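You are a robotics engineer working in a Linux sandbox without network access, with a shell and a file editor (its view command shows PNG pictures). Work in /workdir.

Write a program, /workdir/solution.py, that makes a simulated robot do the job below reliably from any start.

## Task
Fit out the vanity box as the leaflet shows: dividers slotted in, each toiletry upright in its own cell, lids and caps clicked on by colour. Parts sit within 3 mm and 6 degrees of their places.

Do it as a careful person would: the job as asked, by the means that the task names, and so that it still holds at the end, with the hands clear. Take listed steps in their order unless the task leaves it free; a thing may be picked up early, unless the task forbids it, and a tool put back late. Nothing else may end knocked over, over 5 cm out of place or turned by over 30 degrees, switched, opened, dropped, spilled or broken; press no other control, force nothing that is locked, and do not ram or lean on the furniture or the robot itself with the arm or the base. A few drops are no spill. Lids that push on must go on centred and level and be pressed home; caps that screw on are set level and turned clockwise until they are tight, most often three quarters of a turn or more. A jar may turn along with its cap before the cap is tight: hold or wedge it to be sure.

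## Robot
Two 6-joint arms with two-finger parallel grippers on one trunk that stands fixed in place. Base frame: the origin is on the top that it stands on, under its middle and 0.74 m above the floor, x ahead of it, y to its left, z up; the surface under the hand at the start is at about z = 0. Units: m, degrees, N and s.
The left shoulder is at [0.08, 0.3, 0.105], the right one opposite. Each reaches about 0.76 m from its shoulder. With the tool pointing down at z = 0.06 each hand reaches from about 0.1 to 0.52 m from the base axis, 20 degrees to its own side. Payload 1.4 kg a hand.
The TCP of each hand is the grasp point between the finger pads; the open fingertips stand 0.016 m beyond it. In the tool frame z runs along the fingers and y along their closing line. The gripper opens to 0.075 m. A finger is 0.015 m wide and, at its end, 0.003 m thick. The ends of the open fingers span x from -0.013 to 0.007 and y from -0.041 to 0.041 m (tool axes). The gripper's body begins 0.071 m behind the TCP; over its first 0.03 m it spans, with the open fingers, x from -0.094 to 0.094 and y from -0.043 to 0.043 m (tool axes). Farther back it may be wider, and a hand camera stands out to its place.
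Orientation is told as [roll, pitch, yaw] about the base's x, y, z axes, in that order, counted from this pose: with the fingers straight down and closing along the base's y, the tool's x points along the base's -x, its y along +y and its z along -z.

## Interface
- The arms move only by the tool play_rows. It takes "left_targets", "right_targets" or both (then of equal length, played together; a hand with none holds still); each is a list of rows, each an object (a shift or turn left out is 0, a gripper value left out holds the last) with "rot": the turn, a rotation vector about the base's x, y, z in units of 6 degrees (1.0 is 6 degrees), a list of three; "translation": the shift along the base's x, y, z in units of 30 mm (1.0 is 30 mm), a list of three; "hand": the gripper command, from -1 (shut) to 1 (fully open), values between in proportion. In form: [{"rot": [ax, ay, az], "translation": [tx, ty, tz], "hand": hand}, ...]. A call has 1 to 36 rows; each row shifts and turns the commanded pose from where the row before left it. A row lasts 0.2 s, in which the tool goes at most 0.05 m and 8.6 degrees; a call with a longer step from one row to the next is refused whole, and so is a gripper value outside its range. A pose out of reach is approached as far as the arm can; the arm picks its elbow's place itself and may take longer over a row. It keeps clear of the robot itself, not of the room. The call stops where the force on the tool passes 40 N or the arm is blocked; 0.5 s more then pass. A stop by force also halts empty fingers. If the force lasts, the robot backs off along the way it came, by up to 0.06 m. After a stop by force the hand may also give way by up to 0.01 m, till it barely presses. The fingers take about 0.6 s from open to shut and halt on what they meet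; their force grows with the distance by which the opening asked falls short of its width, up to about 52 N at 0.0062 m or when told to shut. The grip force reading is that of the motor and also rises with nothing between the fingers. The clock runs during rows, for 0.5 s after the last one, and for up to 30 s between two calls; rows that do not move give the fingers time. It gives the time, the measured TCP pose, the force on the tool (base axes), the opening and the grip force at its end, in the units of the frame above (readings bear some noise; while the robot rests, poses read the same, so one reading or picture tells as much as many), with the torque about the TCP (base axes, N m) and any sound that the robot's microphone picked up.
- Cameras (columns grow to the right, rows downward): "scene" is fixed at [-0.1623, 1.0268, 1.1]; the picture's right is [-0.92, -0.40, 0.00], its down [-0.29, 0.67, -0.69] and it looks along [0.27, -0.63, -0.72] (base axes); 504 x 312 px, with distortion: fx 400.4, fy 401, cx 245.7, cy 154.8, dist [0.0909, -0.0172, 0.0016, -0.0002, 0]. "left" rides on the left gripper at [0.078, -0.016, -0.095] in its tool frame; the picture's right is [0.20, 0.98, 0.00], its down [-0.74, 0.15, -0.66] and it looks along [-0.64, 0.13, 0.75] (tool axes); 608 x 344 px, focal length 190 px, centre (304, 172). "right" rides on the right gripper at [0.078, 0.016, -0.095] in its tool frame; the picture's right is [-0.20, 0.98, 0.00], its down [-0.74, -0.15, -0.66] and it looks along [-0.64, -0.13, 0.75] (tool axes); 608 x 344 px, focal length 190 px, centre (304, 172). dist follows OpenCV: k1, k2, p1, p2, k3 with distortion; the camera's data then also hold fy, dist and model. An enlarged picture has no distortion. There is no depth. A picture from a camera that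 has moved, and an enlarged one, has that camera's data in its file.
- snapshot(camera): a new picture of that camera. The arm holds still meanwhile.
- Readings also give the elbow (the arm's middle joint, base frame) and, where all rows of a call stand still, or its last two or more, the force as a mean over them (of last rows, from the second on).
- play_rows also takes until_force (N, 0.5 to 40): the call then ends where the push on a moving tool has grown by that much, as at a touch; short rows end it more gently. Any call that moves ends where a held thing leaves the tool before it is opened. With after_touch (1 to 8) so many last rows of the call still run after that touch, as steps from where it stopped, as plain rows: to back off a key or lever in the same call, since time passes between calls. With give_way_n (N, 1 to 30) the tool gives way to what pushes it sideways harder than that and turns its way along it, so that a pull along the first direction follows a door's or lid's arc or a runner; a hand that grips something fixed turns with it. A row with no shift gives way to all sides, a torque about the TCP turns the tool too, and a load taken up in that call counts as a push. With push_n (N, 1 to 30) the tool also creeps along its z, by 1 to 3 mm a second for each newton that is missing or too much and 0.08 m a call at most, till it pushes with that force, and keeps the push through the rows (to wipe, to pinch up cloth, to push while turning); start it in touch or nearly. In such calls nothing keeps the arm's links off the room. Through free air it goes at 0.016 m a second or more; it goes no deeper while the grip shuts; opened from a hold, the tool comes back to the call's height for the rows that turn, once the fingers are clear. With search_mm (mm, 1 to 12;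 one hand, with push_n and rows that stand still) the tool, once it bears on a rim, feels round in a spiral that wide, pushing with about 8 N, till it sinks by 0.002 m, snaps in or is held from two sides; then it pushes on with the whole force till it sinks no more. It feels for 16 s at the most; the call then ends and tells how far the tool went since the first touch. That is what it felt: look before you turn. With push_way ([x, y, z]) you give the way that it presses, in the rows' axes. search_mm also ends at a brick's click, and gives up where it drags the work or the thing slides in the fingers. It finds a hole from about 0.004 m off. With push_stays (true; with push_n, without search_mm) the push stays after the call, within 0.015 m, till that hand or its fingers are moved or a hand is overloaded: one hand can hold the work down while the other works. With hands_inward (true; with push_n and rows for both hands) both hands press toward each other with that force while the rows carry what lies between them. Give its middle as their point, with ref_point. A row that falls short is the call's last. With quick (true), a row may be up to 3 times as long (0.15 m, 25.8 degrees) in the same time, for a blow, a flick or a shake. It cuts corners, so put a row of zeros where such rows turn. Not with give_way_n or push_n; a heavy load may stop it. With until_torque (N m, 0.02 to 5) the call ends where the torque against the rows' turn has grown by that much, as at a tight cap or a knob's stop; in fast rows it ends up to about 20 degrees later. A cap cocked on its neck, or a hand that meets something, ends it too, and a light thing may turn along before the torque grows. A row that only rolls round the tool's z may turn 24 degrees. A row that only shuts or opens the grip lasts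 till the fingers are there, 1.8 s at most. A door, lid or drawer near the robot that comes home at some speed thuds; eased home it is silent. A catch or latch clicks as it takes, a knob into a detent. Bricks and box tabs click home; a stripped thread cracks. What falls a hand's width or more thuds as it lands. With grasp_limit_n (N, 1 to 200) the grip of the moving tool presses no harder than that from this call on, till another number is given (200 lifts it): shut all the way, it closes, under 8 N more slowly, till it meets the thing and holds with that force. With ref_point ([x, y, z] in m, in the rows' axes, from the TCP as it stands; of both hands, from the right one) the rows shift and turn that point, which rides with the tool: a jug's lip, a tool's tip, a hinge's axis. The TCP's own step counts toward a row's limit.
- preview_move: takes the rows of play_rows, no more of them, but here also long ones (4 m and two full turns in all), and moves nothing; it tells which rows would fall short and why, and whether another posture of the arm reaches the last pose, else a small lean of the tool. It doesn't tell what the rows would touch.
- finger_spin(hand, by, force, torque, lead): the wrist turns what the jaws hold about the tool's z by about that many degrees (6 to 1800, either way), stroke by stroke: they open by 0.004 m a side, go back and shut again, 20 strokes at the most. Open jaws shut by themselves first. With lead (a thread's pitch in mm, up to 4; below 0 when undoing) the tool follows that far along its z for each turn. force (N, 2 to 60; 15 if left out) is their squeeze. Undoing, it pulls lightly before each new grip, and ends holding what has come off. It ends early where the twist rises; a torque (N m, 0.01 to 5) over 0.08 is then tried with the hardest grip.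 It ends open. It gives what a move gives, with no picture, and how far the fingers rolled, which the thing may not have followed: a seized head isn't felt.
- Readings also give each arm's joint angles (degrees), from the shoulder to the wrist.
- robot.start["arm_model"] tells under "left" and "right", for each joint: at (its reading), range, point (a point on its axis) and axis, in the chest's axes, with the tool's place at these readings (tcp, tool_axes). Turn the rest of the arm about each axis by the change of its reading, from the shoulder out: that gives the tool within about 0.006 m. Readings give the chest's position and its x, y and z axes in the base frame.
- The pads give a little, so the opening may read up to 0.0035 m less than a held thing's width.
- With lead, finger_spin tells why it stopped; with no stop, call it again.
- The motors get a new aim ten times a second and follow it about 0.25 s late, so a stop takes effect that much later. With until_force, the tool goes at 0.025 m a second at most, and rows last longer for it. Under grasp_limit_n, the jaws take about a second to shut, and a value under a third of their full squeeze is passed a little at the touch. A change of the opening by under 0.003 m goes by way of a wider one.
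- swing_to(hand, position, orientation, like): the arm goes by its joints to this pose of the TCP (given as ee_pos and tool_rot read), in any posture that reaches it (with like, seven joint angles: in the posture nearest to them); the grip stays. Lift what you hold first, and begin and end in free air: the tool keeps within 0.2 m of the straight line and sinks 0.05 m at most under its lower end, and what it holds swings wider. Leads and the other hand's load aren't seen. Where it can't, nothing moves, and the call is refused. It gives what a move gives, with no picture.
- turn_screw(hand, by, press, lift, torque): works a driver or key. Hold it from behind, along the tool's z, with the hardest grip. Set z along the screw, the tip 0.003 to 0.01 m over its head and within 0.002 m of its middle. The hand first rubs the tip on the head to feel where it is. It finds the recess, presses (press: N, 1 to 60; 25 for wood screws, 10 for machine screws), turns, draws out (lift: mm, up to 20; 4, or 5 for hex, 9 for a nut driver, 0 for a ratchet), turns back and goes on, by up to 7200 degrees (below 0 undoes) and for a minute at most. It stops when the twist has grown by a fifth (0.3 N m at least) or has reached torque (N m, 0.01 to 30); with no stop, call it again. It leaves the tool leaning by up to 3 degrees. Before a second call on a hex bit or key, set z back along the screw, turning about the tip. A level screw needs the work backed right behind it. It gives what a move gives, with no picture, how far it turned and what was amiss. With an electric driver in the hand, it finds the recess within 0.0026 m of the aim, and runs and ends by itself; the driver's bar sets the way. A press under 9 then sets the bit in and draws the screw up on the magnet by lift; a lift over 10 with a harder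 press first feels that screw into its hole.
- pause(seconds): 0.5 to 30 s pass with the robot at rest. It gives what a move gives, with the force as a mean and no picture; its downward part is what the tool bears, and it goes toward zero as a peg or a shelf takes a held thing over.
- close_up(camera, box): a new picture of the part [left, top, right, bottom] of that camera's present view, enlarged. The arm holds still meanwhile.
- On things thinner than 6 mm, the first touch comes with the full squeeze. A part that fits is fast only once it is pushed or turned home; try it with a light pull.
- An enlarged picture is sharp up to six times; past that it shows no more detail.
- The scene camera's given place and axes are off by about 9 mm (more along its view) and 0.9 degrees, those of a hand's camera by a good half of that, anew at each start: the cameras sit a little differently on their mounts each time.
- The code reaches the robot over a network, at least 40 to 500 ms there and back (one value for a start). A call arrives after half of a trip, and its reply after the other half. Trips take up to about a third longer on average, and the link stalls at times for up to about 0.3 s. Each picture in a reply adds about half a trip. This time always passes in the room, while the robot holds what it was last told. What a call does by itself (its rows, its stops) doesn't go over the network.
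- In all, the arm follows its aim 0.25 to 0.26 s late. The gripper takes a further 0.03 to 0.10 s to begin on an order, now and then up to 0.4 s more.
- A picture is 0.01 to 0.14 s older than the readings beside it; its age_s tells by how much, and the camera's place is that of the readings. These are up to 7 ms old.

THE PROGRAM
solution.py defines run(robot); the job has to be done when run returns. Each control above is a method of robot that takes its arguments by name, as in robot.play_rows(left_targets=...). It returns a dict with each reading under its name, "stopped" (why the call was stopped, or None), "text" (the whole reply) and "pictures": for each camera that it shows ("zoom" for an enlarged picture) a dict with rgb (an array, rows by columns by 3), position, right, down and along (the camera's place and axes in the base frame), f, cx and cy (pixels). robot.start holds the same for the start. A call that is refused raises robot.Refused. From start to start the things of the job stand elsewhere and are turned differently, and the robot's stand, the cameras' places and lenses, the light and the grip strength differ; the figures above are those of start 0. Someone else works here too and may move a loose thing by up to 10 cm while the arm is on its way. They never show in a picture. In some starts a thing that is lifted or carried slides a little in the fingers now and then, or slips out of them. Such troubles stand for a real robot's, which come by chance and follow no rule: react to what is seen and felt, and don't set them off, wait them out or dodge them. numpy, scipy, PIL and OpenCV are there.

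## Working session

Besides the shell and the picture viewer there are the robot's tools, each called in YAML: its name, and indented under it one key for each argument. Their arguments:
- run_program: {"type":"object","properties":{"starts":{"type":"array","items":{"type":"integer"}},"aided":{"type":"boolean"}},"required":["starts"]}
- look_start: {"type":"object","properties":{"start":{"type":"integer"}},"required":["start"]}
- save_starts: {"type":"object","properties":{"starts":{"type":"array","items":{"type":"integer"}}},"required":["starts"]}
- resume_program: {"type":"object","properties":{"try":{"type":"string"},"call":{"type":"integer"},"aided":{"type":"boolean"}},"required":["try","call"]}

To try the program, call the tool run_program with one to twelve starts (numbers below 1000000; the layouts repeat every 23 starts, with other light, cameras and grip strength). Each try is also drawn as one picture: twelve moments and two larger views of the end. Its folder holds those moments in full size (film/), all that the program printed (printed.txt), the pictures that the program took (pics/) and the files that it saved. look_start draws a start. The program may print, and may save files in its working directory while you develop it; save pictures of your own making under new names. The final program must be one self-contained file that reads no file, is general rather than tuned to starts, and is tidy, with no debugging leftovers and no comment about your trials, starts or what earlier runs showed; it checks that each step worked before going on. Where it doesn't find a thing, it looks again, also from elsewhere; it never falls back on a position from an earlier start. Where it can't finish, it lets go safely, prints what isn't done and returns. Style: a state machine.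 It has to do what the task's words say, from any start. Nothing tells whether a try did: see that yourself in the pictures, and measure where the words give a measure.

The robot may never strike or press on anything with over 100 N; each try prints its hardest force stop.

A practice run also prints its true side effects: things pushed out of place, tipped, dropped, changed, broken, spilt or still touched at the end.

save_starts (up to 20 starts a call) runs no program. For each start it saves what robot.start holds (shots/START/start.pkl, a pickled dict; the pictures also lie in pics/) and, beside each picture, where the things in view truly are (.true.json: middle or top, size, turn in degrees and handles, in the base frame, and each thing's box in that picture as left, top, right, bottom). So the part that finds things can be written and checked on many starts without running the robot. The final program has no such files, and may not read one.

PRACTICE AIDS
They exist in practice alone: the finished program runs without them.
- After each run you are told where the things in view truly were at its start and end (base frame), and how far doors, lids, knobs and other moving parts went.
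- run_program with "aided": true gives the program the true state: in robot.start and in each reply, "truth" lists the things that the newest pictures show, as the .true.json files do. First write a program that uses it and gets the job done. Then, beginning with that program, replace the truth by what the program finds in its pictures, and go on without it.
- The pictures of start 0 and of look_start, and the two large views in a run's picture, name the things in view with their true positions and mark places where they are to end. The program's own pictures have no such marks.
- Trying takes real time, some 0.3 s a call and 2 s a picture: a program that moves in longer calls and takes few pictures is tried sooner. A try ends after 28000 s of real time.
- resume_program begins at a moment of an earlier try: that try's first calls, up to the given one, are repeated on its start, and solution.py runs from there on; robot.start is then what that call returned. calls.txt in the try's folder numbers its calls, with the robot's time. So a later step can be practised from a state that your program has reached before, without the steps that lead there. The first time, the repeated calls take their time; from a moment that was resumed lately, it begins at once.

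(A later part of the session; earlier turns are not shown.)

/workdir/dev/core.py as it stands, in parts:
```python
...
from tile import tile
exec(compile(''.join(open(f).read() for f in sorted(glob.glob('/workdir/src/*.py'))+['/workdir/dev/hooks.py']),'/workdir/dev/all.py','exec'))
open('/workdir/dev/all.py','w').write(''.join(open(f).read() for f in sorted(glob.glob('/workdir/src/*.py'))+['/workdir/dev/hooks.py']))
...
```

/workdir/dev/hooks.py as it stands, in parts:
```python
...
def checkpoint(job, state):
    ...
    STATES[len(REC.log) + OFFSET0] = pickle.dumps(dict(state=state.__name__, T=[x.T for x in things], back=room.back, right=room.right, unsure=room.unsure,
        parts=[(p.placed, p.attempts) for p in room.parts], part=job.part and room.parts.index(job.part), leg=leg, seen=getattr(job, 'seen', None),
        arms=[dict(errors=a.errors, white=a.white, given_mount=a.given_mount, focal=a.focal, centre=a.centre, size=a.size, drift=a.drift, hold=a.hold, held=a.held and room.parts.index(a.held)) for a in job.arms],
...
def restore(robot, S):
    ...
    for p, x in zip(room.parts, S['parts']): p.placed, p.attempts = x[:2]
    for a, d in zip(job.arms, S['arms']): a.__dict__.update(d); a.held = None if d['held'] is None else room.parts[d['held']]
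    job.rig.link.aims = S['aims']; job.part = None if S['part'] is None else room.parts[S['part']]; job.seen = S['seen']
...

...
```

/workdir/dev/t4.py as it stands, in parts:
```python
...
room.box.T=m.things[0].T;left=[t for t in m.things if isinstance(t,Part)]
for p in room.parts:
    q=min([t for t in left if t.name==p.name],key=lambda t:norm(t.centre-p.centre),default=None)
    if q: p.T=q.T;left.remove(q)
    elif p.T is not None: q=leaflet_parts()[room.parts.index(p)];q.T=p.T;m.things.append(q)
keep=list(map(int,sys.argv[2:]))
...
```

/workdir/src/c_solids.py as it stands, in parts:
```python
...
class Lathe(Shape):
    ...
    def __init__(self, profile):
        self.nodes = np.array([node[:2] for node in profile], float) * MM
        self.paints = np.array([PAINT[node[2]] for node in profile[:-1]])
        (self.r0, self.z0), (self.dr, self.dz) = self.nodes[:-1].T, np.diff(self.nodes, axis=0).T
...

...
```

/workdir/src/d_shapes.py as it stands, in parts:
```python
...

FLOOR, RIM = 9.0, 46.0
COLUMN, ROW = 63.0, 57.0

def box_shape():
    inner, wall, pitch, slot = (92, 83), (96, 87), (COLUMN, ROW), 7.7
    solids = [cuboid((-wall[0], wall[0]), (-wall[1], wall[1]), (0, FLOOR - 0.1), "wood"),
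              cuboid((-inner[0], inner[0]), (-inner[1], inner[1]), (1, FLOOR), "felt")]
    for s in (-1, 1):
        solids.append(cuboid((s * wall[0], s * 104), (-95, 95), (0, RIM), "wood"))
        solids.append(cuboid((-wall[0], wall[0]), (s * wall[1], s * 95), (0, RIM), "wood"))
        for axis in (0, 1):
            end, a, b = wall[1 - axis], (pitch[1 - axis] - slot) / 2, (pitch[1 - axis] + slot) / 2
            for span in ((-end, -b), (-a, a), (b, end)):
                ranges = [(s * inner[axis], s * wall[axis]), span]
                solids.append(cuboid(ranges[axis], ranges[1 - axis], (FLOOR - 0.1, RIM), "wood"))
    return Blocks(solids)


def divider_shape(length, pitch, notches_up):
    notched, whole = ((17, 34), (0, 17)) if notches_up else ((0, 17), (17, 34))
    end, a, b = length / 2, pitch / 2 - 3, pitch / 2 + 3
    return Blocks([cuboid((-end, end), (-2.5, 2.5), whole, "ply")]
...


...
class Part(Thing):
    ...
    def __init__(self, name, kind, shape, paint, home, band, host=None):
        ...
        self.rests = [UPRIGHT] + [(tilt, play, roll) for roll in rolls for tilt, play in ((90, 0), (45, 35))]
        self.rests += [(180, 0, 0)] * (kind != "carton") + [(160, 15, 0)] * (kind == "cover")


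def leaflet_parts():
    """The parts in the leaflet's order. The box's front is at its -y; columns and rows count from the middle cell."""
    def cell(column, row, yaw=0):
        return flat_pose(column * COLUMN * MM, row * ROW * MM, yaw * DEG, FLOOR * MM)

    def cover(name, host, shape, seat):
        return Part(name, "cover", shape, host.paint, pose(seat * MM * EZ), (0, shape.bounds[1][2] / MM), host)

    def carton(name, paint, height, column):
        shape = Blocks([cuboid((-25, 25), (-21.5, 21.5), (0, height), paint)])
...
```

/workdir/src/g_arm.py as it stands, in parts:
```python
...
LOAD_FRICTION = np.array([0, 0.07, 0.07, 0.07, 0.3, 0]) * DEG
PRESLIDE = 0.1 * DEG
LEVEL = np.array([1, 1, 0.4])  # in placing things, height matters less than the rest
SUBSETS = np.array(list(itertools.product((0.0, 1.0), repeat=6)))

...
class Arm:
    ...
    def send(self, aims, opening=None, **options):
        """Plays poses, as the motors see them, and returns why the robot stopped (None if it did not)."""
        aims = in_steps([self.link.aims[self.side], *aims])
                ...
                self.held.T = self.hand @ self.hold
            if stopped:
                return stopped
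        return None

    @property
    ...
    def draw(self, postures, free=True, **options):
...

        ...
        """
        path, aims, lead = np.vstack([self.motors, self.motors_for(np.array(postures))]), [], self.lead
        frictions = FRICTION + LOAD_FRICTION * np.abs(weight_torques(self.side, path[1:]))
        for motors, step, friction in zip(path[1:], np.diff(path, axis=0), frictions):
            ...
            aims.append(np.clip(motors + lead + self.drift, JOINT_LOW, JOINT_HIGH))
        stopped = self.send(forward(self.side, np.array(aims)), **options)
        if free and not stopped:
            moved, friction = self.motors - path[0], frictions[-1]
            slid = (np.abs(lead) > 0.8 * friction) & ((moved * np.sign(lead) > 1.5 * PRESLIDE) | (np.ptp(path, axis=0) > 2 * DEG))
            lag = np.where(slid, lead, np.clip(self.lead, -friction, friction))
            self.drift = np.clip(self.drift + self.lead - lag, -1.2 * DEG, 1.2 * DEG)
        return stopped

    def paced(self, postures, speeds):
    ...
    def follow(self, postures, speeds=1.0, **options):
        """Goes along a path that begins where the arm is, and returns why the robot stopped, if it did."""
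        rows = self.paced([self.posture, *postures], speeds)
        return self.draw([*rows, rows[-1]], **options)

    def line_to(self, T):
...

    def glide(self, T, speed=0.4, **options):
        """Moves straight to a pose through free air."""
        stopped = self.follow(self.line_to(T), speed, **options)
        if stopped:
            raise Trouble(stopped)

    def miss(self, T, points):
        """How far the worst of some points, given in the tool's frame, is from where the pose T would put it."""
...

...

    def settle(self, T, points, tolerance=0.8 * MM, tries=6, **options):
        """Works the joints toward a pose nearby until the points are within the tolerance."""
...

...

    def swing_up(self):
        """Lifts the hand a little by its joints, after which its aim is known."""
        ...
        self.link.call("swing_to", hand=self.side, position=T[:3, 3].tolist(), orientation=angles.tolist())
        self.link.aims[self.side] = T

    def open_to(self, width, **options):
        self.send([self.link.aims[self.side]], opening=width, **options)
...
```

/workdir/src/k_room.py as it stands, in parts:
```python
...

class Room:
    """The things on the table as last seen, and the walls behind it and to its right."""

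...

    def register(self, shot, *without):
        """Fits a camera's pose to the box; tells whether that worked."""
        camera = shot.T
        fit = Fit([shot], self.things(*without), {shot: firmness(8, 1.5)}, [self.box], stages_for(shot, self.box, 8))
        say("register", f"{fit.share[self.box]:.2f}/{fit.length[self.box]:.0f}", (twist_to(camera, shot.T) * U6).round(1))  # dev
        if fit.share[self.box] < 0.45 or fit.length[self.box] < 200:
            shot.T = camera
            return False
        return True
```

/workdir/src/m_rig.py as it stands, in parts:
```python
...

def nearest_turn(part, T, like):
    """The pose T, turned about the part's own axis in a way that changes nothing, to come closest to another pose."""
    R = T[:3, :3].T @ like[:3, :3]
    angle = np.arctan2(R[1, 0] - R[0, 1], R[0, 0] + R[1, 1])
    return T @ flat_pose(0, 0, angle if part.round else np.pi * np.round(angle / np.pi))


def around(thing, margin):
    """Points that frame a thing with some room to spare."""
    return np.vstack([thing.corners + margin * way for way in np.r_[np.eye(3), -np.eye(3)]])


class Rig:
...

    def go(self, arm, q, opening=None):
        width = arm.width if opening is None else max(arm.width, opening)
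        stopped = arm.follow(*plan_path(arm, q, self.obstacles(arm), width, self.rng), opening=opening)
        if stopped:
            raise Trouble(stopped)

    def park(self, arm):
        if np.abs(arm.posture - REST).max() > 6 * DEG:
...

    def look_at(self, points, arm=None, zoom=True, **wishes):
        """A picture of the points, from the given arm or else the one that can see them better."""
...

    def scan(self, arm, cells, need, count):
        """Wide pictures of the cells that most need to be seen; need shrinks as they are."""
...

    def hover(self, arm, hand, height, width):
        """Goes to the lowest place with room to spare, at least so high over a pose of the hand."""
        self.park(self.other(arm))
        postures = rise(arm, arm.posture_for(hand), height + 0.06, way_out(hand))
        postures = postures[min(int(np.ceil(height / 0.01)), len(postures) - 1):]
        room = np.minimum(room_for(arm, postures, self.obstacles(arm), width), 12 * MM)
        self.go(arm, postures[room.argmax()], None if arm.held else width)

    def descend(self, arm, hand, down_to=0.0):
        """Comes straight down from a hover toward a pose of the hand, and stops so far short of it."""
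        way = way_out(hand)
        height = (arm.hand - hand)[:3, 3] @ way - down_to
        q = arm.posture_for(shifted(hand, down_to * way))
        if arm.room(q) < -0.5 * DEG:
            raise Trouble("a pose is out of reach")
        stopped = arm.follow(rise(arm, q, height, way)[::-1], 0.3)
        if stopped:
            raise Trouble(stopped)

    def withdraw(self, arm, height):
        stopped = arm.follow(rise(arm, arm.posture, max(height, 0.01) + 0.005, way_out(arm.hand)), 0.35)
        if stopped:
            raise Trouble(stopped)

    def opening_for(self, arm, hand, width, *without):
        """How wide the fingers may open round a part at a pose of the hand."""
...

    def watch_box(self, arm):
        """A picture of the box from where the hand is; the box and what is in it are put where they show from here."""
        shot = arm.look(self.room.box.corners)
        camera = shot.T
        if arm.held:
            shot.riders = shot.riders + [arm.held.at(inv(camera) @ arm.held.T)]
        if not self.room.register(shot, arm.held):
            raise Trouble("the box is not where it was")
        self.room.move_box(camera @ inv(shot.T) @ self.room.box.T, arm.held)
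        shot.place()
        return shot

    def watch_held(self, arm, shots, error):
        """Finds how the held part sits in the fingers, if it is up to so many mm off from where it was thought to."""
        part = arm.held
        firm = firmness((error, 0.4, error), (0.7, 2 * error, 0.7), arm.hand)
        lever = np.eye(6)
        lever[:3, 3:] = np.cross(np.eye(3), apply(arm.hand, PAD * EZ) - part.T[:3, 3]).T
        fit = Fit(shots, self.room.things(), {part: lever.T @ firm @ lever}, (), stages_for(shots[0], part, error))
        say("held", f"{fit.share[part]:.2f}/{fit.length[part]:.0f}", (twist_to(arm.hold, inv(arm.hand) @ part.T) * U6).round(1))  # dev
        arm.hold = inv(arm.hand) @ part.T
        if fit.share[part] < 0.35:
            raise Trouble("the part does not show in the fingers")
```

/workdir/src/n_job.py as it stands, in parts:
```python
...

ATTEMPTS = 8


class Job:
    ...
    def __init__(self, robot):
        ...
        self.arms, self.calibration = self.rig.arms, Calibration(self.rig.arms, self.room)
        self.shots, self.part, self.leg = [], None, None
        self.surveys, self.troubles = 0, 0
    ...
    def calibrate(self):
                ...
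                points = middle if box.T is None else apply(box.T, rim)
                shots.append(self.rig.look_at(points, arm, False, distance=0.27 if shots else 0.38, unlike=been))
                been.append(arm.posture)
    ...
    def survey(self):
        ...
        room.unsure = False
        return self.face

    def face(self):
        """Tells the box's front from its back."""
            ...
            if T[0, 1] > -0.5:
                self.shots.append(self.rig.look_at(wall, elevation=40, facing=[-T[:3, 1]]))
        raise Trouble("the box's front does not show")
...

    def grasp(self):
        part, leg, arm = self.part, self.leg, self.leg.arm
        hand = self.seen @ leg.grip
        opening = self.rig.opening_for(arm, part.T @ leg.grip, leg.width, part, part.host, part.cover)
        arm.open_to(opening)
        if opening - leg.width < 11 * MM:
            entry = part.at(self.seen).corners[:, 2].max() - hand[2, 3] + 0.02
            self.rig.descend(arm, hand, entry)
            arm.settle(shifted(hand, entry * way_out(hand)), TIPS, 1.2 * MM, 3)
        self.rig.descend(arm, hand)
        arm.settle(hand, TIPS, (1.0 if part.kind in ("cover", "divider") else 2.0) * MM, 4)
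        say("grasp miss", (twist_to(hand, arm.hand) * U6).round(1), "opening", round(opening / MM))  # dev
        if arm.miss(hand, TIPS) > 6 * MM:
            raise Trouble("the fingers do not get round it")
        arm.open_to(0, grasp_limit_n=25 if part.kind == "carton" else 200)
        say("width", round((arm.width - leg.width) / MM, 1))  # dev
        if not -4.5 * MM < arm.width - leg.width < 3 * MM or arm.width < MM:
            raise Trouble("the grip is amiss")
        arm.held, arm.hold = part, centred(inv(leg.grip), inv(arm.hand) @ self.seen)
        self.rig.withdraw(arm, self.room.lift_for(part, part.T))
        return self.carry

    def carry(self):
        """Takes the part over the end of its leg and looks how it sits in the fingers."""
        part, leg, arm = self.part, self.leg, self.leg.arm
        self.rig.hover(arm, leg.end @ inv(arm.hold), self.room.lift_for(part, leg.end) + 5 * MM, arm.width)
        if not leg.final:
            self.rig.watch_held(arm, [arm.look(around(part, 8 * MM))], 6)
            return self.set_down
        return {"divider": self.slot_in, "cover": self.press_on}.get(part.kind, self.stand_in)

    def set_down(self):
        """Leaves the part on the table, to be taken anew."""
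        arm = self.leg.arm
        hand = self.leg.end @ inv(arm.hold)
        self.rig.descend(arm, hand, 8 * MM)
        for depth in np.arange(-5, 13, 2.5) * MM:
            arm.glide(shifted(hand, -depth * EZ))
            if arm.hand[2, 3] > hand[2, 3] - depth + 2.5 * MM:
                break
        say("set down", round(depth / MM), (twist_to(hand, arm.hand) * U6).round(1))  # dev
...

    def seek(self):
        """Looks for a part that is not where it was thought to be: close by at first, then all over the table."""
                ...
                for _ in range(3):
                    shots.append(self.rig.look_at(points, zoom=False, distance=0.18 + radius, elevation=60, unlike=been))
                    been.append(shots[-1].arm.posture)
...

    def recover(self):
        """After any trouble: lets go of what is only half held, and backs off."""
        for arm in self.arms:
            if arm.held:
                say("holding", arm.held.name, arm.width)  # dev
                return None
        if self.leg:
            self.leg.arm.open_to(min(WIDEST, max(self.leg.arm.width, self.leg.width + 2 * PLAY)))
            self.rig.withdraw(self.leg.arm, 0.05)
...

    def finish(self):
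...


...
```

```bash
cd /workdir/dev && cat > e1.py <<'EOT'
from edit import *
# ---- shapes
cut('d_shapes.py','def box_shape():','def divider_shape','''def box_shape():
    inner, wall, pitch = (92, 83), (96, 87), (COLUMN, ROW)
    solids = [cuboid((-wall[0], wall[0]), (-wall[1], wall[1]), (0, FLOOR - 0.1), "wood"),
              cuboid((-inner[0], inner[0]), (-inner[1], inner[1]), (1, FLOOR), "felt")]
    for s in (-1, 1):
        solids.append(cuboid((s * wall[0], s * 104), (-95, 95), (0, RIM), "wood"))
        solids.append(cuboid((-wall[0], wall[0]), (s * wall[1], s * 95), (0, RIM), "wood"))
        for axis, piece in itertools.product((0, 1), (0, 1, 2)):
            corners = []
            for z, slot in ((FLOOR - 0.1, 6), (RIM - 6.5, 6), (RIM, 9.6)):
                end, a, b = wall[1 - axis], (pitch[1 - axis] - slot) / 2, (pitch[1 - axis] + slot) / 2
                ranges = [(s * inner[axis], s * wall[axis]), ((-end, -b), (-a, a), (b, end))[piece]]
                corners.append(cuboid(ranges[axis], ranges[1 - axis], (z,), "wood")[0])
            solids.append((np.vstack(corners), "wood"))
    return Blocks(solids)


''')
sub('d_shapes.py','FLOOR, RIM = 9.0, 46.0','FLOOR, RIM = 9.5, 46.0')
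sub('c_solids.py','''        self.nodes = np.array([node[:2] for node in profile], float) * MM
''','''        self.profile, self.nodes = profile, np.array([node[:2] for node in profile], float) * MM
''')
sub('d_shapes.py','''        self.rests += [(180, 0, 0)] * (kind != "carton") + [(160, 15, 0)] * (kind == "cover")
''','''        self.rests += [(180, 0, 0)] * (kind != "carton") + [(160, 15, 0)] * (kind == "cover")

    def wear_cover(self):
        """Once its cover is on, the two are one solid."""
        seat = self.cover.home[2, 3] / MM
        top = [(r, seat + z, paint) for r, z, paint in self.cover.shape.profile[3:]]
        body = [node for node in self.shape.profile if node[1] < seat - 0.1]
        self.shape, self.cover.T = Lathe(body + top), None
        self.middle, self.reach, self.size = np.mean(self.shape.bounds, 0), self.shape.reach, np.ptp(self.shape.bounds, axis=0)
        if top[0][0] == body[-1][0]:
            self.band = (self.band[0], top[-1][1])
''')
# ---- arm
sub('g_arm.py','''PRESLIDE = 0.1 * DEG
''','''PRESLIDE = 0.1 * DEG
STIFFNESS = np.array([80, 80, 80, 10, 10, 10])  # N m for each radian that a joint is held off its aim
''')
sub('g_arm.py','''        path, aims, lead = np.vstack([self.motors, self.motors_for(np.array(postures))]), [], self.lead
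''','''        path, aims = np.vstack([self.motors, self.motors_for(np.array(postures))]), []
        lead = np.clip(self.lead, -self.friction, self.friction)
''')
sub('g_arm.py','''        stopped = self.send(forward(self.side, np.array(aims)), **options)
        if free and not stopped:
''','''        self.send(forward(self.side, np.array(aims)), **options)
        if free:
            if norm(forward(self.side, self.motors)[:3, 3] - forward(self.side, path[-1])[:3, 3]) > 16 * MM:
                raise Trouble("something holds the hand back")
''')
sub('g_arm.py','''1.2 * DEG, 1.2 * DEG)
        return stopped
''','''1.2 * DEG, 1.2 * DEG)
''')
sub('g_arm.py','''        """Plays poses, as the motors see them, and returns why the robot stopped (None if it did not)."""''','''        """Plays poses, as the motors see them."""''')
sub('g_arm.py','''            if stopped:
                return stopped
        return None
''','''            if stopped:
                raise Trouble(stopped)
''')
sub('g_arm.py','''        """Goes along a path that begins where the arm is, and returns why the robot stopped, if it did."""
        rows = self.paced([self.posture, *postures], speeds)
        return self.draw([*rows, rows[-1]], **options)
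''','''        """Goes along a path that begins where the arm is."""
        rows = self.paced([self.posture, *postures], speeds)
        self.draw([*rows, rows[-1]], **options)
''')
cut('g_arm.py','    def glide(','    def miss(','''    def glide(self, T, speed=0.4, **options):
        """Moves straight to a pose."""
        self.follow(self.line_to(T), speed, **options)

''')
cut('g_arm.py','    def settle(','    def swing_up(','''    def settle(self, T, points, tolerance=0.8 * MM, tries=6):
        """Works the joints toward a pose nearby until the points are within the tolerance."""
        for _ in range(tries):
            if self.miss(T, points) < tolerance:
                return
            if self.miss(T, points) > 10 * MM:
                self.glide(T)
            else:
                self.draw([self.posture + self.nudge(T, points)])

    def press(self, T, point, force):
        """Keeps the hand at a pose while a point in the tool's frame bears down with so many N."""
        q, push = self.posture_for(T), -force * EZ
        give = jacobian(self.side, q).T @ np.r_[push, np.cross(T[:3, :3] @ point, push)] / STIFFNESS
        aim = self.motors_for(q) + self.drift + give + np.clip(give, -self.friction, self.friction)
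        before = inverse(self.side, self.link.aims[self.side])
        self.send(forward(self.side, np.linspace(before, np.clip(aim, JOINT_LOW, JOINT_HIGH), 4)[1:]))

    def relax(self):
        """Stops pushing, wherever the hand is."""
        if (np.abs(self.lead) > 1.5 * self.friction).any():
            self.send(forward(self.side, self.motors + self.drift)[None])

''')
sub('g_arm.py','''        self.link.aims[self.side] = T

    def open_to''','''        self.link.aims[self.side], self.drift = T, np.zeros(6)

    def open_to''')
# ---- rig
cut('m_rig.py','    def go(self','    def park(','''    def go(self, arm, q, opening=None):
        width = arm.width if opening is None else max(arm.width, opening)
        arm.follow(*plan_path(arm, q, self.obstacles(arm), width, self.rng), opening=opening)

''')
cut('m_rig.py','    def look_at(','    def scan(','''    def face(self, points, arm=None, **wishes):
        """Brings a camera to where it sees the points: that of the given arm, or else the one that can see them better."""
        if arm is None:
            arm = min(self.arms, key=lambda each: self.viewpoint(each, points, **wishes)[1])
            self.park(self.other(arm))
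        self.go_somewhere(arm, lambda: self.viewpoint(arm, points, **wishes))
        return arm

''')
cut('m_rig.py','    def hover(','    def opening_for(','''    def hover(self, arm, hand, height, width):
        """Goes to the lowest place with room to spare, at least so high over a pose of the hand."""
        self.park(self.other(arm))
        postures = rise(arm, arm.posture_for(hand), height + 0.06, EZ if arm.held else way_out(hand))
        postures = postures[min(int(np.ceil(height / 0.01)), len(postures) - 1):]
        room = np.minimum(room_for(arm, postures, self.obstacles(arm), width), 12 * MM)
        self.go(arm, postures[room.argmax()], None if arm.held else width)

    def descend(self, arm, hand, down_to=0.0, free=True):
        """Comes straight down toward a pose of the hand, aiming so far short of it; tells how far above that aim it ends."""
        way = EZ if arm.held else way_out(hand)
        hand = shifted(hand, down_to * way)
        q = arm.posture_for(hand)
        if arm.room(q) < -0.5 * DEG:
            raise Trouble("a pose is out of reach")
        arm.follow(rise(arm, q, (arm.hand - hand)[:3, 3] @ way - 2 * MM, way)[::-1], 0.3, free=free)
        return (arm.hand - hand)[:3, 3] @ way

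    def withdraw(self, arm, height):
        arm.follow(rise(arm, arm.posture, max(height, 0.01) + 0.005, EZ if arm.held else way_out(arm.hand)), 0.35)

''')
cut('m_rig.py','    def watch_box(',None,'''    def watch_box(self, arm):
        """A picture of the box from where the hand is; the box and what is in it are put where they show from here."""
        shot = arm.look(self.room.box.corners)
        camera = shot.T
        if arm.held:
            shot.riders = shot.riders + [arm.held.at(inv(camera) @ arm.held.T)]
        if not self.room.register(shot, arm.held):
            raise Trouble("the box is not where it was")
        self.room.move_box(camera @ inv(shot.T) @ self.room.box.T, arm.held)
        shot.place()
        return shot

    def call_witness(self, arm, points, facing, elevation):
        """Brings the other hand's camera to where it sees some points from the side."""
        witness = self.other(arm)
        witness.open_to(4 * MM)
        return self.face(points, witness, distance=0.22, elevation=elevation, facing=facing)

    def testimony(self, witness, points=None):
        """The witness's picture, placed by how the box shows in it and enlarged round any points; none if the box does not."""
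        shot = witness.look(self.room.box.corners)
        if not self.room.register(shot):
            return []
        if points is not None:
            camera, shot = shot.T, witness.look(points)
            shot.T = camera
        return [shot]

    def watch_held(self, arm, shots, error, beside=None):
        """Finds how the held part sits in the fingers, if it is up to so many mm off from where it was thought to.

        beside maps other things that are to be found along with it to the firmness of their poses.
        """
        part = arm.held
        firm = firmness((error, 0.4, error), (0.7, 2 * error, 0.7), arm.hand)
        lever = np.eye(6)
        lever[:3, 3:] = np.cross(np.eye(3), apply(arm.hand, PAD * EZ) - part.T[:3, 3]).T
        fit = Fit(shots, self.room.things(), {part: lever.T @ firm @ lever, **(beside or {})}, (), stages_for(shots[0], part, error))
        say("held", [f"{fit.share[p]:.2f}/{fit.length[p]:.0f}" for p in fit.share], (twist_to(arm.hold, inv(arm.hand) @ part.T) * U6).round(1))  # dev
        if min(fit.share.values()) < 0.3:
            part.T = arm.hand @ arm.hold
            raise Trouble("the part does not show in the fingers")
        arm.hold = inv(arm.hand) @ part.T
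''')
# ---- room
cut('k_room.py','    def register(',None,'''    def register(self, shot, *without):
        """Fits a camera's pose to the box and the dividers in it; tells whether that worked."""
        camera, marks = shot.T, [self.box] + [part for part in self.parts if part.kind == "divider" and part.placed]
        fit = Fit([shot], self.things(*without), {shot: firmness(8, 1.5)}, marks, stages_for(shot, self.box, 8))
        length = sum(fit.length.values())
        share = sum(fit.share[mark] * fit.length[mark] for mark in marks) / (length + 1)
        say("register", f"{share:.2f}/{length:.0f}", (twist_to(camera, shot.T) * U6).round(1))  # dev
        if share < 0.38 or length < 200:
            shot.T = camera
            return False
        return True

    def inspect(self, part, shots):
        """Finds a part in the box near where it is thought to be; tells whether it shows there."""
        if part.kind == "divider":
            free = {part: firmness((0.7, 0.7, 4), (0.7, 2, 0.3), part.T)}
        elif part.kind == "cover":
            free = {part: firmness((2, 2, 3), 3), part.host: STANDING}
        else:
            free = {part: STANDING}
        fit = Fit(shots, self.things(), free, (), stages_for(shots[0], part, 4))
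        say("inspect", [f"{fit.share[p]:.2f}/{fit.length[p]:.0f}" for p in fit.share])  # dev
        return fit.share[part] > 0.35

    def is_home(self, part, shift=2 * MM, turn=3.5 * DEG):
        goal = nearest_turn(part, self.goal(part), part.T)
        ends = np.array([-EX, EX]) * part.size[0] / 2 if part.kind == "divider" else np.zeros((1, 3))
        off = (apply(part.T, ends) - apply(goal, ends)) * (1 if part.kind in ("divider", "cover") else [1, 1, 0])
        return norm(off).max() < shift and norm(twist_to(goal, part.T)[3:]) < turn


''')
sub('k_room.py','''class Room:''','''def nearest_turn(part, T, like):
    """The pose T, turned about the part's own axis in a way that changes nothing, to come closest to another pose."""
    R = T[:3, :3].T @ like[:3, :3]
    angle = np.arctan2(R[1, 0] - R[0, 1], R[0, 0] + R[1, 1])
    return T @ flat_pose(0, 0, angle if part.round else np.pi * np.round(angle / np.pi))


STANDING = firmness((3, 3, 0.4), (0.4, 0.4, 3))


class Room:''')
cut('m_rig.py','def nearest_turn(','def around(','')
# ---- job
sub('n_job.py','''shots.append(self.rig.look_at(points, arm, False, distance=0.27 if shots else 0.38, unlike=been))''','''shots.append(self.rig.face(points, arm, distance=0.27 if shots else 0.38, unlike=been).look())''')
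sub('n_job.py','''self.shots.append(self.rig.look_at(wall, elevation=40, facing=[-T[:3, 1]]))''','''self.shots.append(self.rig.face(wall, elevation=40, facing=[-T[:3, 1]]).look(wall))''')
sub('n_job.py','''shots.append(self.rig.look_at(points, zoom=False, distance=0.18 + radius, elevation=60, unlike=been))''','''shots.append(self.rig.face(points, distance=0.18 + radius, elevation=60, unlike=been).look())''')
sub('n_job.py','return self.face\n','return self.orient\n')
sub('n_job.py','def face(self):','def orient(self):')
sub('n_job.py','self.shots, self.part, self.leg = [], None, None','self.shots, self.part, self.leg, self.witness, self.clicked = [], None, None, None, False')
cut('n_job.py','    def grasp(self):','    def seek(self):','''    def grasp(self):
        """Brings the fingers round the part, shuts them and lifts it."""
        part, leg, arm = self.part, self.leg, self.leg.arm
        hand = self.seen @ leg.grip
        opening = self.rig.opening_for(arm, part.T @ leg.grip, leg.width, part, part.host, part.cover)
        arm.open_to(opening)
        if opening - leg.width < 11 * MM:
            entry = part.at(self.seen).corners[:, 2].max() - hand[2, 3] + 0.02
            self.rig.descend(arm, hand, entry)
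            arm.settle(shifted(hand, entry * way_out(hand)), TIPS, 1.2 * MM, 3)
        if self.rig.descend(arm, hand, 3 * MM) > 6 * MM:
            raise Trouble("the fingers do not get round it")
        arm.settle(hand, TIPS, (0.7 if part.kind == "cover" else 1.0 if part.kind == "divider" else 1.5) * MM, 4)
        say("grasp miss", (twist_to(hand, arm.hand) * U6).round(1), "opening", round(opening / MM))  # dev
        if norm((arm.hand - hand)[:3, 3]) > 5 * MM:
            raise Trouble("the fingers do not get round it")
        arm.open_to(0, grasp_limit_n=25 if part.kind == "carton" else 200)
        say("width", round((arm.width - leg.width) / MM, 1))  # dev
        if not -4.5 * MM < arm.width - leg.width < 3 * MM or arm.width < MM:
            raise Trouble("the grip is amiss")
        arm.held, arm.hold = part, centred(inv(leg.grip), inv(arm.hand) @ self.seen)
        self.rig.withdraw(arm, self.room.lift_for(part, part.T))
        return self.carry

    def carry(self):
        """Takes the part over the end of its leg."""
        part, leg, arm = self.part, self.leg, self.leg.arm
        self.rig.hover(arm, leg.end @ inv(arm.hold), self.room.lift_for(part, leg.end) + 3 * MM, arm.width)
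        self.witness = None
        if not leg.final:
            return self.set_down
        return {"divider": self.slot_in, "cover": self.press_on}.get(part.kind, self.stand_in)

    def set_down(self):
        """Leaves the part on the table, to be taken anew."""
        part, arm = self.part, self.leg.arm
        self.rig.watch_held(arm, [arm.look(around(part, 8 * MM))], 6)
        hand = self.leg.end @ inv(arm.hold)
        self.rig.descend(arm, hand, 8 * MM)
        for depth in np.arange(-4, 13, 3) * MM:
            if self.rig.descend(arm, hand, -depth, free=False) > 3 * MM:
                break
        say("set down", round(depth / MM), (twist_to(hand, arm.hand) * U6).round(1))  # dev
        self.let_go()
        self.room.ground(part)
        part.attempts -= 0.5
        return self.choose

    def let_go(self):
        part, arm = self.part, self.leg.arm
        arm.relax()
        arm.open_to(self.rig.opening_for(arm, arm.hand, self.leg.width, part, part.host, part.cover))
        arm.held = None
        self.rig.withdraw(arm, max(0.04, part.corners[:, 2].max() - arm.hand[2, 3] + 0.03))

    def target(self):
        """The hand's pose with the held part in its place."""
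        return nearest_turn(self.part, self.room.goal(self.part), self.leg.end) @ inv(self.leg.arm.hold)

    def line_up(self, above, points, tolerance):
        """Brings the held part so far above its place, with some of its points true to a tolerance."""
        arm, hand = self.leg.arm, self.target()
        if arm.hand[2, 3] > hand[2, 3] + above + 4 * MM:
            self.rig.descend(arm, hand, above)
        arm.settle(shifted(hand, above * EZ), apply(arm.hold, points), tolerance)
        say("line up", round(above / MM), (twist_to(shifted(hand, above * EZ) @ arm.hold, self.part.T) * U6).round(1))  # dev

    def stand_in(self):
        """Lowers a bottle, tin, tub, carton or pot into its cell."""
        part, arm, rig = self.part, self.leg.arm, self.rig
        axis = np.array([0 * EZ, 0.6 * part.size * EZ]) + 0.02 * np.array([EX, -EX])[:, None] * (not part.round)
        rig.watch_box(arm)
        rig.watch_held(arm, [arm.look(around(part, 8 * MM))], 6)
        self.line_up(DEPTH + 3 * MM, axis.reshape(-1, 3), 1.2 * MM)
        for above in (DEPTH - 12 * MM, 5 * MM):
            if rig.descend(arm, self.target(), above, free=False) > 5 * MM:
                raise Trouble("it does not go into its cell")
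        rig.watch_box(arm)
        rig.watch_held(arm, [arm.look(around(part, 8 * MM))], 1.5)
        self.line_up(3.5 * MM, axis.reshape(-1, 3), 0.7 * MM)
        rig.descend(arm, self.target(), -1.5 * MM, free=False)
        say("on floor", (twist_to(self.target() @ arm.hold, part.T) * U6).round(1))  # dev
        self.let_go()
        return self.check

    def slot_in(self):
        """Lowers a divider level into its slots, while the other hand's camera watches both its ends."""
        part, arm, rig = self.part, self.leg.arm, self.rig
        ends = np.array([EX, -EX]) * part.size[0] / 2
        points = np.vstack([part.corners, part.at(self.room.goal(part)).corners + DEPTH * EZ])
        self.witness = rig.call_witness(arm, points, [part.T[:3, 1], -part.T[:3, 1]], 40)
        for error, above in ((6, 5 * MM), (1.5, 3 * MM)):
            own = rig.watch_box(arm)
            rig.watch_held(arm, [own] + rig.testimony(self.witness), error)
            self.line_up(DEPTH + above, ends, 0.7 * MM)
        hand = self.target()
        for above in (DEPTH - 10 * MM, 12 * MM, -2 * MM):
            rig.descend(arm, hand, above, free=False)
            if above < 0:
                arm.press(hand, PAD * EZ, 6)
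            rig.watch_held(arm, rig.testimony(self.witness) or [rig.watch_box(arm)], 3)
            heights = apply(part.T, ends)[:, 2] - self.room.goal(part)[2, 3]
            say("lowered", round(above / MM), (heights / MM).round(1), (twist_to(hand, arm.hand) * U6).round(1))  # dev
            if heights.max() > max(above, 0) + 5 * MM:
                raise Trouble("it sticks in its slots")
        self.let_go()
        return self.check

    def press_on(self):
        """Sets a cap or lid level on its neck and presses until it clicks."""
        part, host, arm, rig = self.part, self.part.host, self.leg.arm, self.rig
        rim = np.r_[np.eye(3)[:2], -np.eye(3)[:2]] * 0.02
        neck = host.size[2] - part.home[2, 3]
        points = np.vstack([around(part, 4 * MM), apply(host.T, host.shape.corners[host.shape.corners[:, 2] > 0.6 * host.size[2]])])
        self.witness = rig.call_witness(arm, points, [arm.hand[:3, 1], -arm.hand[:3, 1]], 35)
        for error, above in ((5, 5 * MM), (1.5, 3 * MM)):
            rig.watch_box(arm)
            rig.watch_held(arm, [arm.look(points)] + rig.testimony(self.witness, points), error, {host: STANDING})
            say("host", (twist_to(nearest_turn(host, self.room.goal(host), host.T), host.T) * U6).round(1))  # dev
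            self.line_up(neck + above, rim, 0.5 * MM)
        hand, clicks = self.target(), rig.link.clicks
        short = rig.descend(arm, hand, -MM, free=False)
        say("seated", round(short / MM, 1), (twist_to(hand, arm.hand) * U6).round(1), rig.link.clicks - clicks)  # dev
        self.witness.look(points)  # dev
        for force in (5, 10, 16, 23, 30):
            if rig.link.clicks == clicks:
                arm.press(hand, arm.hold[:3, 3], force)
                say("press", force, (twist_to(hand, arm.hand) * U6).round(1), rig.link.reading[arm.side + "_ft_force"], rig.link.clicks - clicks)  # dev
        self.witness.look(points)  # dev
        self.clicked = rig.link.clicks > clicks
        self.let_go()
        return self.check

    def check(self):
        """Looks whether the part is in its place."""
        part, arm, room = self.part, self.leg.arm, self.room
        arm.open_to(min(WIDEST, arm.width + 0.03))
        self.rig.watch_box(arm)
        points = around(part, 6 * MM)
        shots = [arm.look(points)] + (self.rig.testimony(self.witness, points) if self.witness else [])
        released, part.T = part.T, nearest_turn(part, room.goal(part), part.T)
        goal = part.T  # dev
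        if room.inspect(part, shots):
            part.placed = room.is_home(part) and (self.clicked or not part.host)
        else:
            part.T = released
        say("check", part.placed, (twist_to(np.eye(4), inv(nearest_turn(part, room.goal(part), part.T)) @ part.T) * U6).round(1), true_error(self, part))  # dev
        if part.placed and part.kind == "divider":
            part.T = nearest_turn(part, room.goal(part), part.T)
        if part.placed and part.host:
            part.host.wear_cover()
            grips_of.cache_clear()
            part.host.placed = room.is_home(part.host, 2.3 * MM)
        return self.choose

''')
cut('n_job.py','    def recover(self):','    def finish(','''    def recover(self):
        """After any trouble: backs off with what is still held, or else with open fingers."""
        if not self.leg:
            return None
        part, arm = self.part, self.leg.arm
        for each in self.arms:
            each.relax()
        if arm.held and arm.width > max(MM, self.leg.width - 6 * MM):
            self.rig.withdraw(arm, self.room.lift_for(part, part.T))
            part.attempts += 1
            if part.attempts > 4:  # dev
                return None  # dev
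            return self.carry
        arm.held = None
        arm.open_to(min(WIDEST, max(arm.width, self.leg.width + 2 * PLAY)))
        self.rig.withdraw(arm, 0.05)
        return self.choose if part else None

''')
sub('n_job.py','ATTEMPTS = 8\n','ATTEMPTS = 8\nDEPTH = (RIM - FLOOR) * MM\n')
EOT
python3 e1.py && cd .. && python3 - <<'EOT'
import re
p='/workdir/dev/hooks.py';s=open(p).read()
s=s.replace("parts=[(p.placed, p.attempts) for p in room.parts],","parts=[(p.placed, p.attempts) for p in room.parts], witness=job.witness and job.arms.index(job.witness), clicked=job.clicked,")
s=s.replace("    for a, d in zip(job.arms, S['arms'])","    for p in room.parts:\n        if p.host and p.placed: p.host.wear_cover()\n    job.witness = None if S.get('witness') is None else job.arms[S['witness']]; job.clicked = S.get('clicked')\n    for a, d in zip(job.arms, S['arms'])")
open(p,'w').write(s)
EOT
cat dev/t4.py; sed -n 1,200p dev/mock.py
```

```text
from mock import *
import core,time
n=int(sys.argv[1]);m=Mock(n)
class R: log=[]
core.REC=R;core.checkpoint=lambda j,s:print('==',s.__name__);core.say=lambda *a:print(*a)
D=pickle.load(open(f'room{n}.pkl','rb'));job=Job(m);room=job.room;room.bound(D['back'],D['right']);room.unsure=False
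for x,T in zip([room.box,room.leaflet]+room.boards+room.parts,D['T']): x.T=T
for a in job.arms: a.errors[OFFSET]=m.err[a.side];a.white=np.array([150,158,138.])
room.box.T=m.things[0].T;left=[t for t in m.things if isinstance(t,Part)]
for p in room.parts:
    q=min([t for t in left if t.name==p.name],key=lambda t:norm(t.centre-p.centre),default=None)
    if q: p.T=q.T;left.remove(q)
    elif p.T is not None: q=leaflet_parts()[room.parts.index(p)];q.T=p.T;m.things.append(q)
keep=list(map(int,sys.argv[2:]))
for i,p in enumerate(room.parts): p.attempts=0 if i in keep else 99
job.wake();job.run(job.choose)
"""A kinematic stand-in for the robot with a flat-shaded renderer (development only)."""
from core import *
COL=dict(any=(.3,.3,.3),table=(1,1,1),board=(1.15,.75,.45),wood=(.45,.25,.2),felt=(.4,.65,.52),ply=(1.3,1.12,.9),white=(1.4,1.33,1.33),snow=(1.7,1.7,1.7),steel=(.9,.9,.9),black=(.25,.25,.25),pink=(1.3,.7,.9),green=(.15,.65,.25),yellow=(1.3,1.05,.1),orange=(1.3,.6,.15),purple=(.55,.32,.8),blue=(.2,.5,.9),red=(1,.15,.15),balm=(1.45,1.2,.7),clay=(1.3,1.2,1),label=(1.25,1.15,1.1))
def truth_pose(t,thing):
    R=rot(t['yaw']*DEG*EZ)@rot(t['tilt']*DEG*EX);return pose(np.array(t['centre'])-R@thing.middle,R)
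class Mock:
    class Refused(Exception): pass
    def __init__(s,n):
        s.start=pickle.load(open(f'/workdir/shots/{n}/start.pkl','rb'));s.start.setdefault('stopped',None);s.t=0;s.pics=0;s.calls=0
        s.aim={k:readT(s.start,k) for k in SIDES};s.w={k:0.075 for k in SIDES};s.M={k:inv(s.aim[k])@picT(s.start['pictures'][k]) for k in SIDES}
        s.q={k:inverse(k,s.aim[k]) for k in SIDES};s.err={k:np.random.default_rng(n+len(k)).normal(size=6)*1.5*DEG for k in SIDES}
        s.things=[];T=truth(n);P=leaflet_parts();s.held={}
        for t in T:
            p=Thing('vanity box',box_shape()) if t['name']=='vanity box' else next((p for p in P if p.name==t['name'] and p.T is None),None)
            if p: p.T=truth_pose(t,p);s.things.append(p)
        s.things.append(Thing('table',Blocks([cuboid((-100,720),(s.things[0].T[1,3]*1e3-600,s.things[0].T[1,3]*1e3+600),(-20,0),'table')]),np.eye(4)))
    def hand(s,k): return forward(k,s.q[k]+s.err[k]+USUAL_ERRORS[GIVE]*weight_torques(k,s.q[k]))
    def reply(s,**more):
        r=dict(stopped=None,text='',pictures={},t=s.t);s.calls+=1
        for k in SIDES:
            T=forward(k,s.q[k]);r.update({k+'_ee_pos':T[:3,3].round(4),k+'_tool_rot':Rotation.from_matrix(T[:3,:3]@DOWN).as_euler('xyz',degrees=True).round(1),k+'_width':s.w[k],k+'_ft_force':[0,0,0]})
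        return {**r,**more}
    def swing_to(s,hand,position,orientation):
        s.aim[hand]=readT({hand+'_ee_pos':position,hand+'_tool_rot':orientation},hand);s.q[hand]=inverse(hand,s.aim[hand]);s.t+=2;return s.reply()
    def play_rows(s,**k):
        for side in SIDES:
            for i,row in enumerate(k.get(side+'_targets',[])):
                if norm(row['translation'])*.03>.05 or norm(row['rot'])*6>8.6: raise s.Refused(f'row {i} too long')
                s.aim[side]=nudged(s.aim[side],np.r_[np.array(row['translation'])*.03,np.array(row['rot'])*6*DEG]);c=inverse(side,s.aim[side]);assert joint_room(c)>-0.15,c/DEG
                s.q[side]=np.clip(s.q[side],c-FRICTION,c+FRICTION);s.t+=.2
                if 'hand' in row:
                    s.w[side]=(row['hand']+1)/2*.075;s.held.pop(side,None);H=s.hand(side)
                    if row['hand']==-1:
                        p=min([p for p in s.things if isinstance(p,Part)],key=lambda p:p.distance(apply(H,0.011*EZ)[None])[0]-(p.kind=='cover')*0.015)
                        y=apply(inv(H),p.corners)[:,1];s.w[side]=np.ptp(y)-0.001;s.held[side]=(p,shifted(inv(H)@p.T,-EY*(y.max()+y.min())/2))
                if side in s.held: s.held[side][0].T=s.hand(side)@s.held[side][1]
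        s.t+=.8;return s.reply()
    def snapshot(s,camera,box=None):
        f,c=190.,np.array([304,172.]);s.pics+=1
        if box: z=608/(box[2]-box[0]);f,c=f*z,(c-box[:2])*z
        H=s.hand(camera);T=H@s.M[camera];uv=np.stack(np.meshgrid(np.arange(608),np.arange(344)),-1).reshape(-1,2)
        rays=unit(np.c_[(uv+.5-c)/f,np.ones(len(uv))])@T[:3,:3].T
        w,d,n,p=cast(s.things+hand_things(camera,H,s.w[camera]),T[:3,3],rays)
        im=np.array([COL.get(x,(1,1,1)) for x in PAINT_NAMES])[p]*(0.72+0.28*n[:,2:]+0.12*n[:,:1])*[150,158,138]
        im=cv2.GaussianBlur(np.uint8(np.clip(im,0,255)).reshape(344,608,3),(0,0),.6)
        return s.reply(pictures={'zoom' if box else camera:dict(rgb=im,f=f,cx=c[0],cy=c[1])})
    def close_up(s,camera,box): return s.snapshot(camera,box)
```

```bash
cd /workdir/dev && sed -i 's/    def close_up(s,camera,box): return s.snapshot(camera,box)/    def close_up(s,camera,box): return s.snapshot(camera,box)\n    def pause(s,seconds): return s.reply()/' mock.py && ls room*.pkl | head -30; time timeout 550 python3 t4.py 13 0 4 8 10 12 13 2>&1 | cut -c1-200 | head -150
```

```text
room0.pkl
room1.pkl
room10.pkl
room11.pkl
room12.pkl
room13.pkl
room14.pkl
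room15.pkl
room16.pkl
room17.pkl
room18.pkl
room19.pkl
room2.pkl
room20.pkl
room21.pkl
room22.pkl
room3.pkl
room4.pkl
room5.pkl
room6.pkl
room7.pkl
room8.pkl
room9.pkl
== choose
== approach
long divider left final [4.9 1.2 1.3] lean 16 [-3.  0. 32.]
recognise ['0.50/1035/0.15/t0']
off plan [-0.  -0.  -0.2  0.   0.1 -0. ]
== grasp
grasp miss [-0.1 -0.1  0.1  0.   0.2 -0. ] opening 23
width -0.8
== carry
== slot_in
register 0.96/2527 [-0.1 -0.1 -0.   0.  -0.  -0. ]
register 0.95/2183 [ 0.5 -0.2  0.3  0.1  0.1  0. ]
held ['0.93/1631'] [-0.1  0.1 -0.2 -0.3  0.   0.1]
line up 41 [-0.1  0.  -0.  -0.8 -0.7 -0. ]
register 0.92/2469 [0.1 0.  0.  0.  0.1 0. ]
register 0.96/2239 [-0.1  0.2  0.1 -0.   0.   0. ]
held ['0.96/1693'] [ 0.1 -0.  -0.   0.  -0.1  0. ]
line up 40 [-0.1  0.1  0.1 -0.9 -0.6 -0. ]
register 0.97/2137 [-0.  0.  0.  0.  0.  0.]
held ['0.97/1070'] [-0.   0.   0.1 -0.   0.1  0. ]
lowered 26 [17.3 19.7] [-0.3  0.5 18.6  0.6  0.8  0. ]
register 0.96/2137 [-0.   0.1  0.   0.   0.  -0. ]
held ['0.99/869'] [-0. -0. -0. -0. -0. -0.]
lowered 12 [11.9 12. ] [ 0.4  0.3 12.  -0.  -0.   0. ]
register 0.96/2407 [-0.   0.1  0.1  0.   0.  -0. ]
held ['0.96/298'] [ 0.1 -0.  -0.2 -0.1  0.2 -0.1]
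lowered -2 [-37.5 -23.7] [ -8.6   9.6 -30.7   3.8   3.5  -0. ]
== check
register 0.93/2711 [-0.2  0.1 -0.1 -0.  -0.1  0. ]
register 0.95/2520 [ 0.3 -0.   0.3  0.   0.1 -0. ]
inspect ['0.02/1629']
check False [-12.2 -10.1 -30.6  -3.3   4.2   0.1] 
== choose
== approach
approach, long divider: no grip leads to its place
== recover
== choose
== approach
approach, long divider: no grip leads to its place
== recover
== choose
== approach
approach, long divider: no grip leads to its place
== recover
== choose
== approach
approach, long divider: no grip leads to its place
== recover
== choose
== approach
approach, long divider: no grip leads to its place
== recover
== choose
== approach
approach, long divider: no grip leads to its place
== recover
== choose
== approach
approach, long divider: no grip leads to its place
== recover
== choose
== approach
rose water bottle left final [6.1 1.9 1.5] lean 35 [-6.  0. 56.]
recognise ['0.98/515/0.26/t0', '0.26/308/0.21/t90', '0.39/215/0.26/t82', '0.98/515/0.23/t0']
off plan [-0.  -0.1  0.1 -0.  -0.  -0. ]
== grasp
grasp, rose water bottle: something holds the hand back
== recover
== choose
== approach
rose water bottle left final [6.1 1.9 1.5] lean 35 [-6.  0. 56.]
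recognise ['0.98/648/0.22/t0', '0.09/498/0.41/t94', '0.98/650/0.37/t0', '0.40/302/0.28/t105']
off plan [ 0.1  0.2 -0.   0.   0.1 -0. ]
== grasp
grasp, rose water bottle: the fingers do not get round it
== recover
== choose
== approach
rose water bottle left final [6.1 1.9 1.5] lean 35 [-6.  0. 56.]
recognise ['0.99/660/0.30/t0', '0.19/410/0.43/t85', '0.13/455/0.38/t91', '0.99/652/0.38/t0']
off plan [ 0.   0.  -0.   0.  -0.1 -0. ]
== grasp
grasp, rose water bottle: the fingers do not get round it
== recover
== choose
== approach
rose water bottle left final [6.1 1.9 1.5] lean 35 [-6.  0. 56.]
recognise ['0.97/645/0.20/t0', '0.19/500/0.46/t100', '0.23/332/0.41/t83', '0.98/650/0.36/t0']
off plan [-0.1 -0.1  0.  -0.1  0.  -0. ]
== grasp
grasp, rose water bottle: the fingers do not get round it
== recover
== choose
== approach
rose water bottle left final [6.1 1.9 1.5] lean 35 [-6.  0. 56.]
recognise ['0.98/650/0.21/t0', '0.18/515/0.48/t93', '0.99/645/0.39/t0', '0.42/320/0.25/t94']
off plan [ 0.1  0.1  0.   0.1 -0.1  0. ]
== grasp
grasp, rose water bottle: the fingers do not get round it
== recover
== choose
== approach
rose water bottle left final [6.1 1.9 1.5] lean 35 [-6.  0. 56.]
recognise ['0.98/645/0.29/t0', '0.32/332/0.36/t102', '0.99/648/0.36/t0', '0.45/273/0.31/t82']
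off plan [-0.1  0.1  0.   0.   0.1  0. ]
== grasp
grasp, rose water bottle: the fingers do not get round it
== recover
== choose
== approach
rose water bottle left final [6.1 1.9 1.5] lean 35 [-6.  0. 56.]
recognise ['0.98/648/0.21/t0', '0.12/422/0.43/t95', '0.99/648/0.39/t0', '0.41/298/0.30/t105']
off plan [ 0.  -0.2 -0.  -0.1 -0.  -0. ]
== grasp
grasp, rose water bottle: the fingers do not get round it
== recover
== choose
== approach
rose water bottle left final [6.1 1.9 1.5] lean 35 [-6.  0. 56.]
recognise ['0.98/655/0.20/t0', '0.15/515/0.36/t95', '0.25/450/0.37/t93', '0.97/660/0.33/t0']
off plan [ 0.1  0.2 -0.   0.1 -0.   0. ]
== grasp
grasp, rose water bottle: the fingers do not get round it
== recover
== choose
== approach
sandal soap carton right final [3.7 0.8 0.9] lean 8 [-2.  0. 47.]
recognise ['0.52/800/0.64/t0', '0.24/830/0.78/t97', '0.42/812/0.72/t80', '0.52/800/0.64/t0', '0.41/770/0.69/t99', '0.27/665/0.67/t90']
off plan [-0.   0.1 -0.   0.   0.   0.1]
== grasp
grasp miss [-0.  -0.1 -0.2 -0.1 -0.2 -0.1] opening 61
width -1.0
== carry
== stand_in
register 0.96/2742 [ 0.1 -0.1 -0.   0.   0.  -0. ]
held ['0.91/895'] [-0.  0. -0. -0. -0. -0.]
line up 40 [-0.3  0.4  0.   0.1  0.1  0. ]
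register 0.93/2527 [ 0.1  0.   0.1 -0.   0.   0. ]
held ['1.00/768'] [ 0. -0.  0.  0.  0.  0.]
line up 4 [-0.1 -0.2  0.3 -0.2  0.1  0. ]
on floor [ 0.2  0.1 -1.3  0.  -0.   0.1]
== check
register 0.91/2862 [-0.3  0.   0.   0.  -0.1 -0. ]
inspect ['0.99/760']
check True [-0.  -0.1 -1.  -0.1  0.   0.1] 
== choose
== approach
cold cream pot right final [6.1 0.8 2.5] lean 16 [-3.  0. 49.]
recognise ['0.83/1720/0.78/t0', '0.85/1702/0.75/t0', '0.84/1716/0.74/t0']
off plan [-0.   0.1  0.1  0.  -0.  -0. ]
real	0m49.774s
user	1m7.911s
sys	0m7.914s
```

```bash
cd /workdir/dev && sed -i 's/s.q\[side\]=np.clip(s.q\[side\],c-FRICTION,c+FRICTION)/F=FRICTION+LOAD_FRICTION*np.abs(weight_torques(side,c));s.q[side]=np.clip(s.q[side],c-F,c+F)/' mock.py && time timeout 550 python3 t4.py 13 4 8 2>&1 | cut -c1-200 | head -60
```

```text
== choose
== approach
rose water bottle left final [6.1 1.9 1.5] lean 35 [-6.  0. 56.]
recognise ['0.98/655/0.36/t0', '0.12/462/0.48/t91', '0.10/462/0.43/t90', '0.98/640/0.37/t0']
off plan [-0.   0.1  0.1  0.1  0.  -0. ]
== grasp
grasp miss [-0.2 -0.1  2.9 -0.  -0.1 -0. ] opening 61
width -1.0
== carry
== stand_in
register 0.85/2690 [ 0.1  0.1  0.  -0.   0.  -0.1]
held ['0.69/748'] [ 0.1  0.   0.  -0.  -0.  -0. ]
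line up 40 [-0.   0.1 -0.3  0.   0.1 -0. ]
register 0.86/2965 [-0.1 -0.   0.   0.   0.  -0. ]
held ['0.76/648'] [-0. -0.  0. -0. -0. -0.]
line up 4 [-0.  -0.   1.5 -0.  -0.   0. ]
on floor [-0.  -0.1 -1.5 -0.1 -0.   0. ]
== check
register 0.86/2453 [ 0.2  0.1 -0.1 -0.   0.  -0. ]
inspect ['0.94/840']
check True [-0.1 -0.  -1.1 -0.  -0.3  0. ] 
== choose
== approach
rose water cap right final [4.8 1.1 1.4] lean 16 [-3.  0. 20.]
recognise ['0.46/862/0.93/t0', '0.46/862/0.92/t0', '0.28/960/0.98/t180', '0.45/860/0.95/t0', '0.28/960/0.97/t180', '0.13/648/0.88/t100']
off plan [ 0.   0.   0.1  0.  -0.1 -0. ]
== grasp
grasp miss [ 0.1 -0.1  0.1  0.2  0.4 -0. ] opening 42
width -1.0
== carry
== press_on
register 0.95/1615 [-0.1 -0.1  0.1 -0.  -0.   0.1]
register 0.86/1512 [-0.1 -0.2  0.2  0.1 -0.   0. ]
held ['0.95/675', '0.96/1672'] [-0.   0.   0.  -0.   0.1  0. ]
host [ 0.1 -0.2 -1.4 -0.1 -0.1 -0. ]
line up 16 [ 0.  0.  0.  0. -0.  0.]
register 0.95/1766 [-0.   0.3 -0.1 -0.1  0.  -0. ]
register 0.85/1458 [-0.2 -0.5  0.4  0.1 -0.   0.1]
held ['0.95/610', '0.97/1345'] [ 0.   0.  -0.2 -0.1 -0.2  0. ]
host [ 0.  -0.1 -1.4 -0.1 -0.  -0. ]
line up 14 [-0.1 -0.   0.   0.1 -0.1  0. ]
seated 0.2 [ 0.1  0.  -0.8 -0.  -0.   0. ] 0
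press 5 [ -4.8  -4.7 -16.6  -2.3   2.4   0. ] [0, 0, 0] 0
press 10 [-10.1  -9.9 -32.7  -4.5   4.6   0. ] [0, 0, 0] 0
press 16 [-17.1 -16.8 -51.4  -7.2   7.5   0. ] [0, 0, 0] 0
press 23 [-25.9 -25.3 -71.9 -10.3  10.7   0.1] [0, 0, 0] 0
press 30 [-35.5 -34.6 -91.2 -13.5  13.9   0.1] [0, 0, 0] 0
== check
register 0.88/2652 [-0.  -0.3 -0.   0.1 -0.   0. ]
register 0.95/549 [-0.3  0.2  0.4  0.1 -0.1 -0. ]
inspect ['0.00/0', '0.99/181']
check False [-56.4  -0.7 -90.9  -0.1  19.4  -0. ] 
== choose
== approach
approach, rose water cap: no grip leads to its place
== recover
== choose
== approach
approach, rose water cap: no grip leads to its place
== recover
real	0m33.804s
user	0m41.540s
sys	0m5.422s
```

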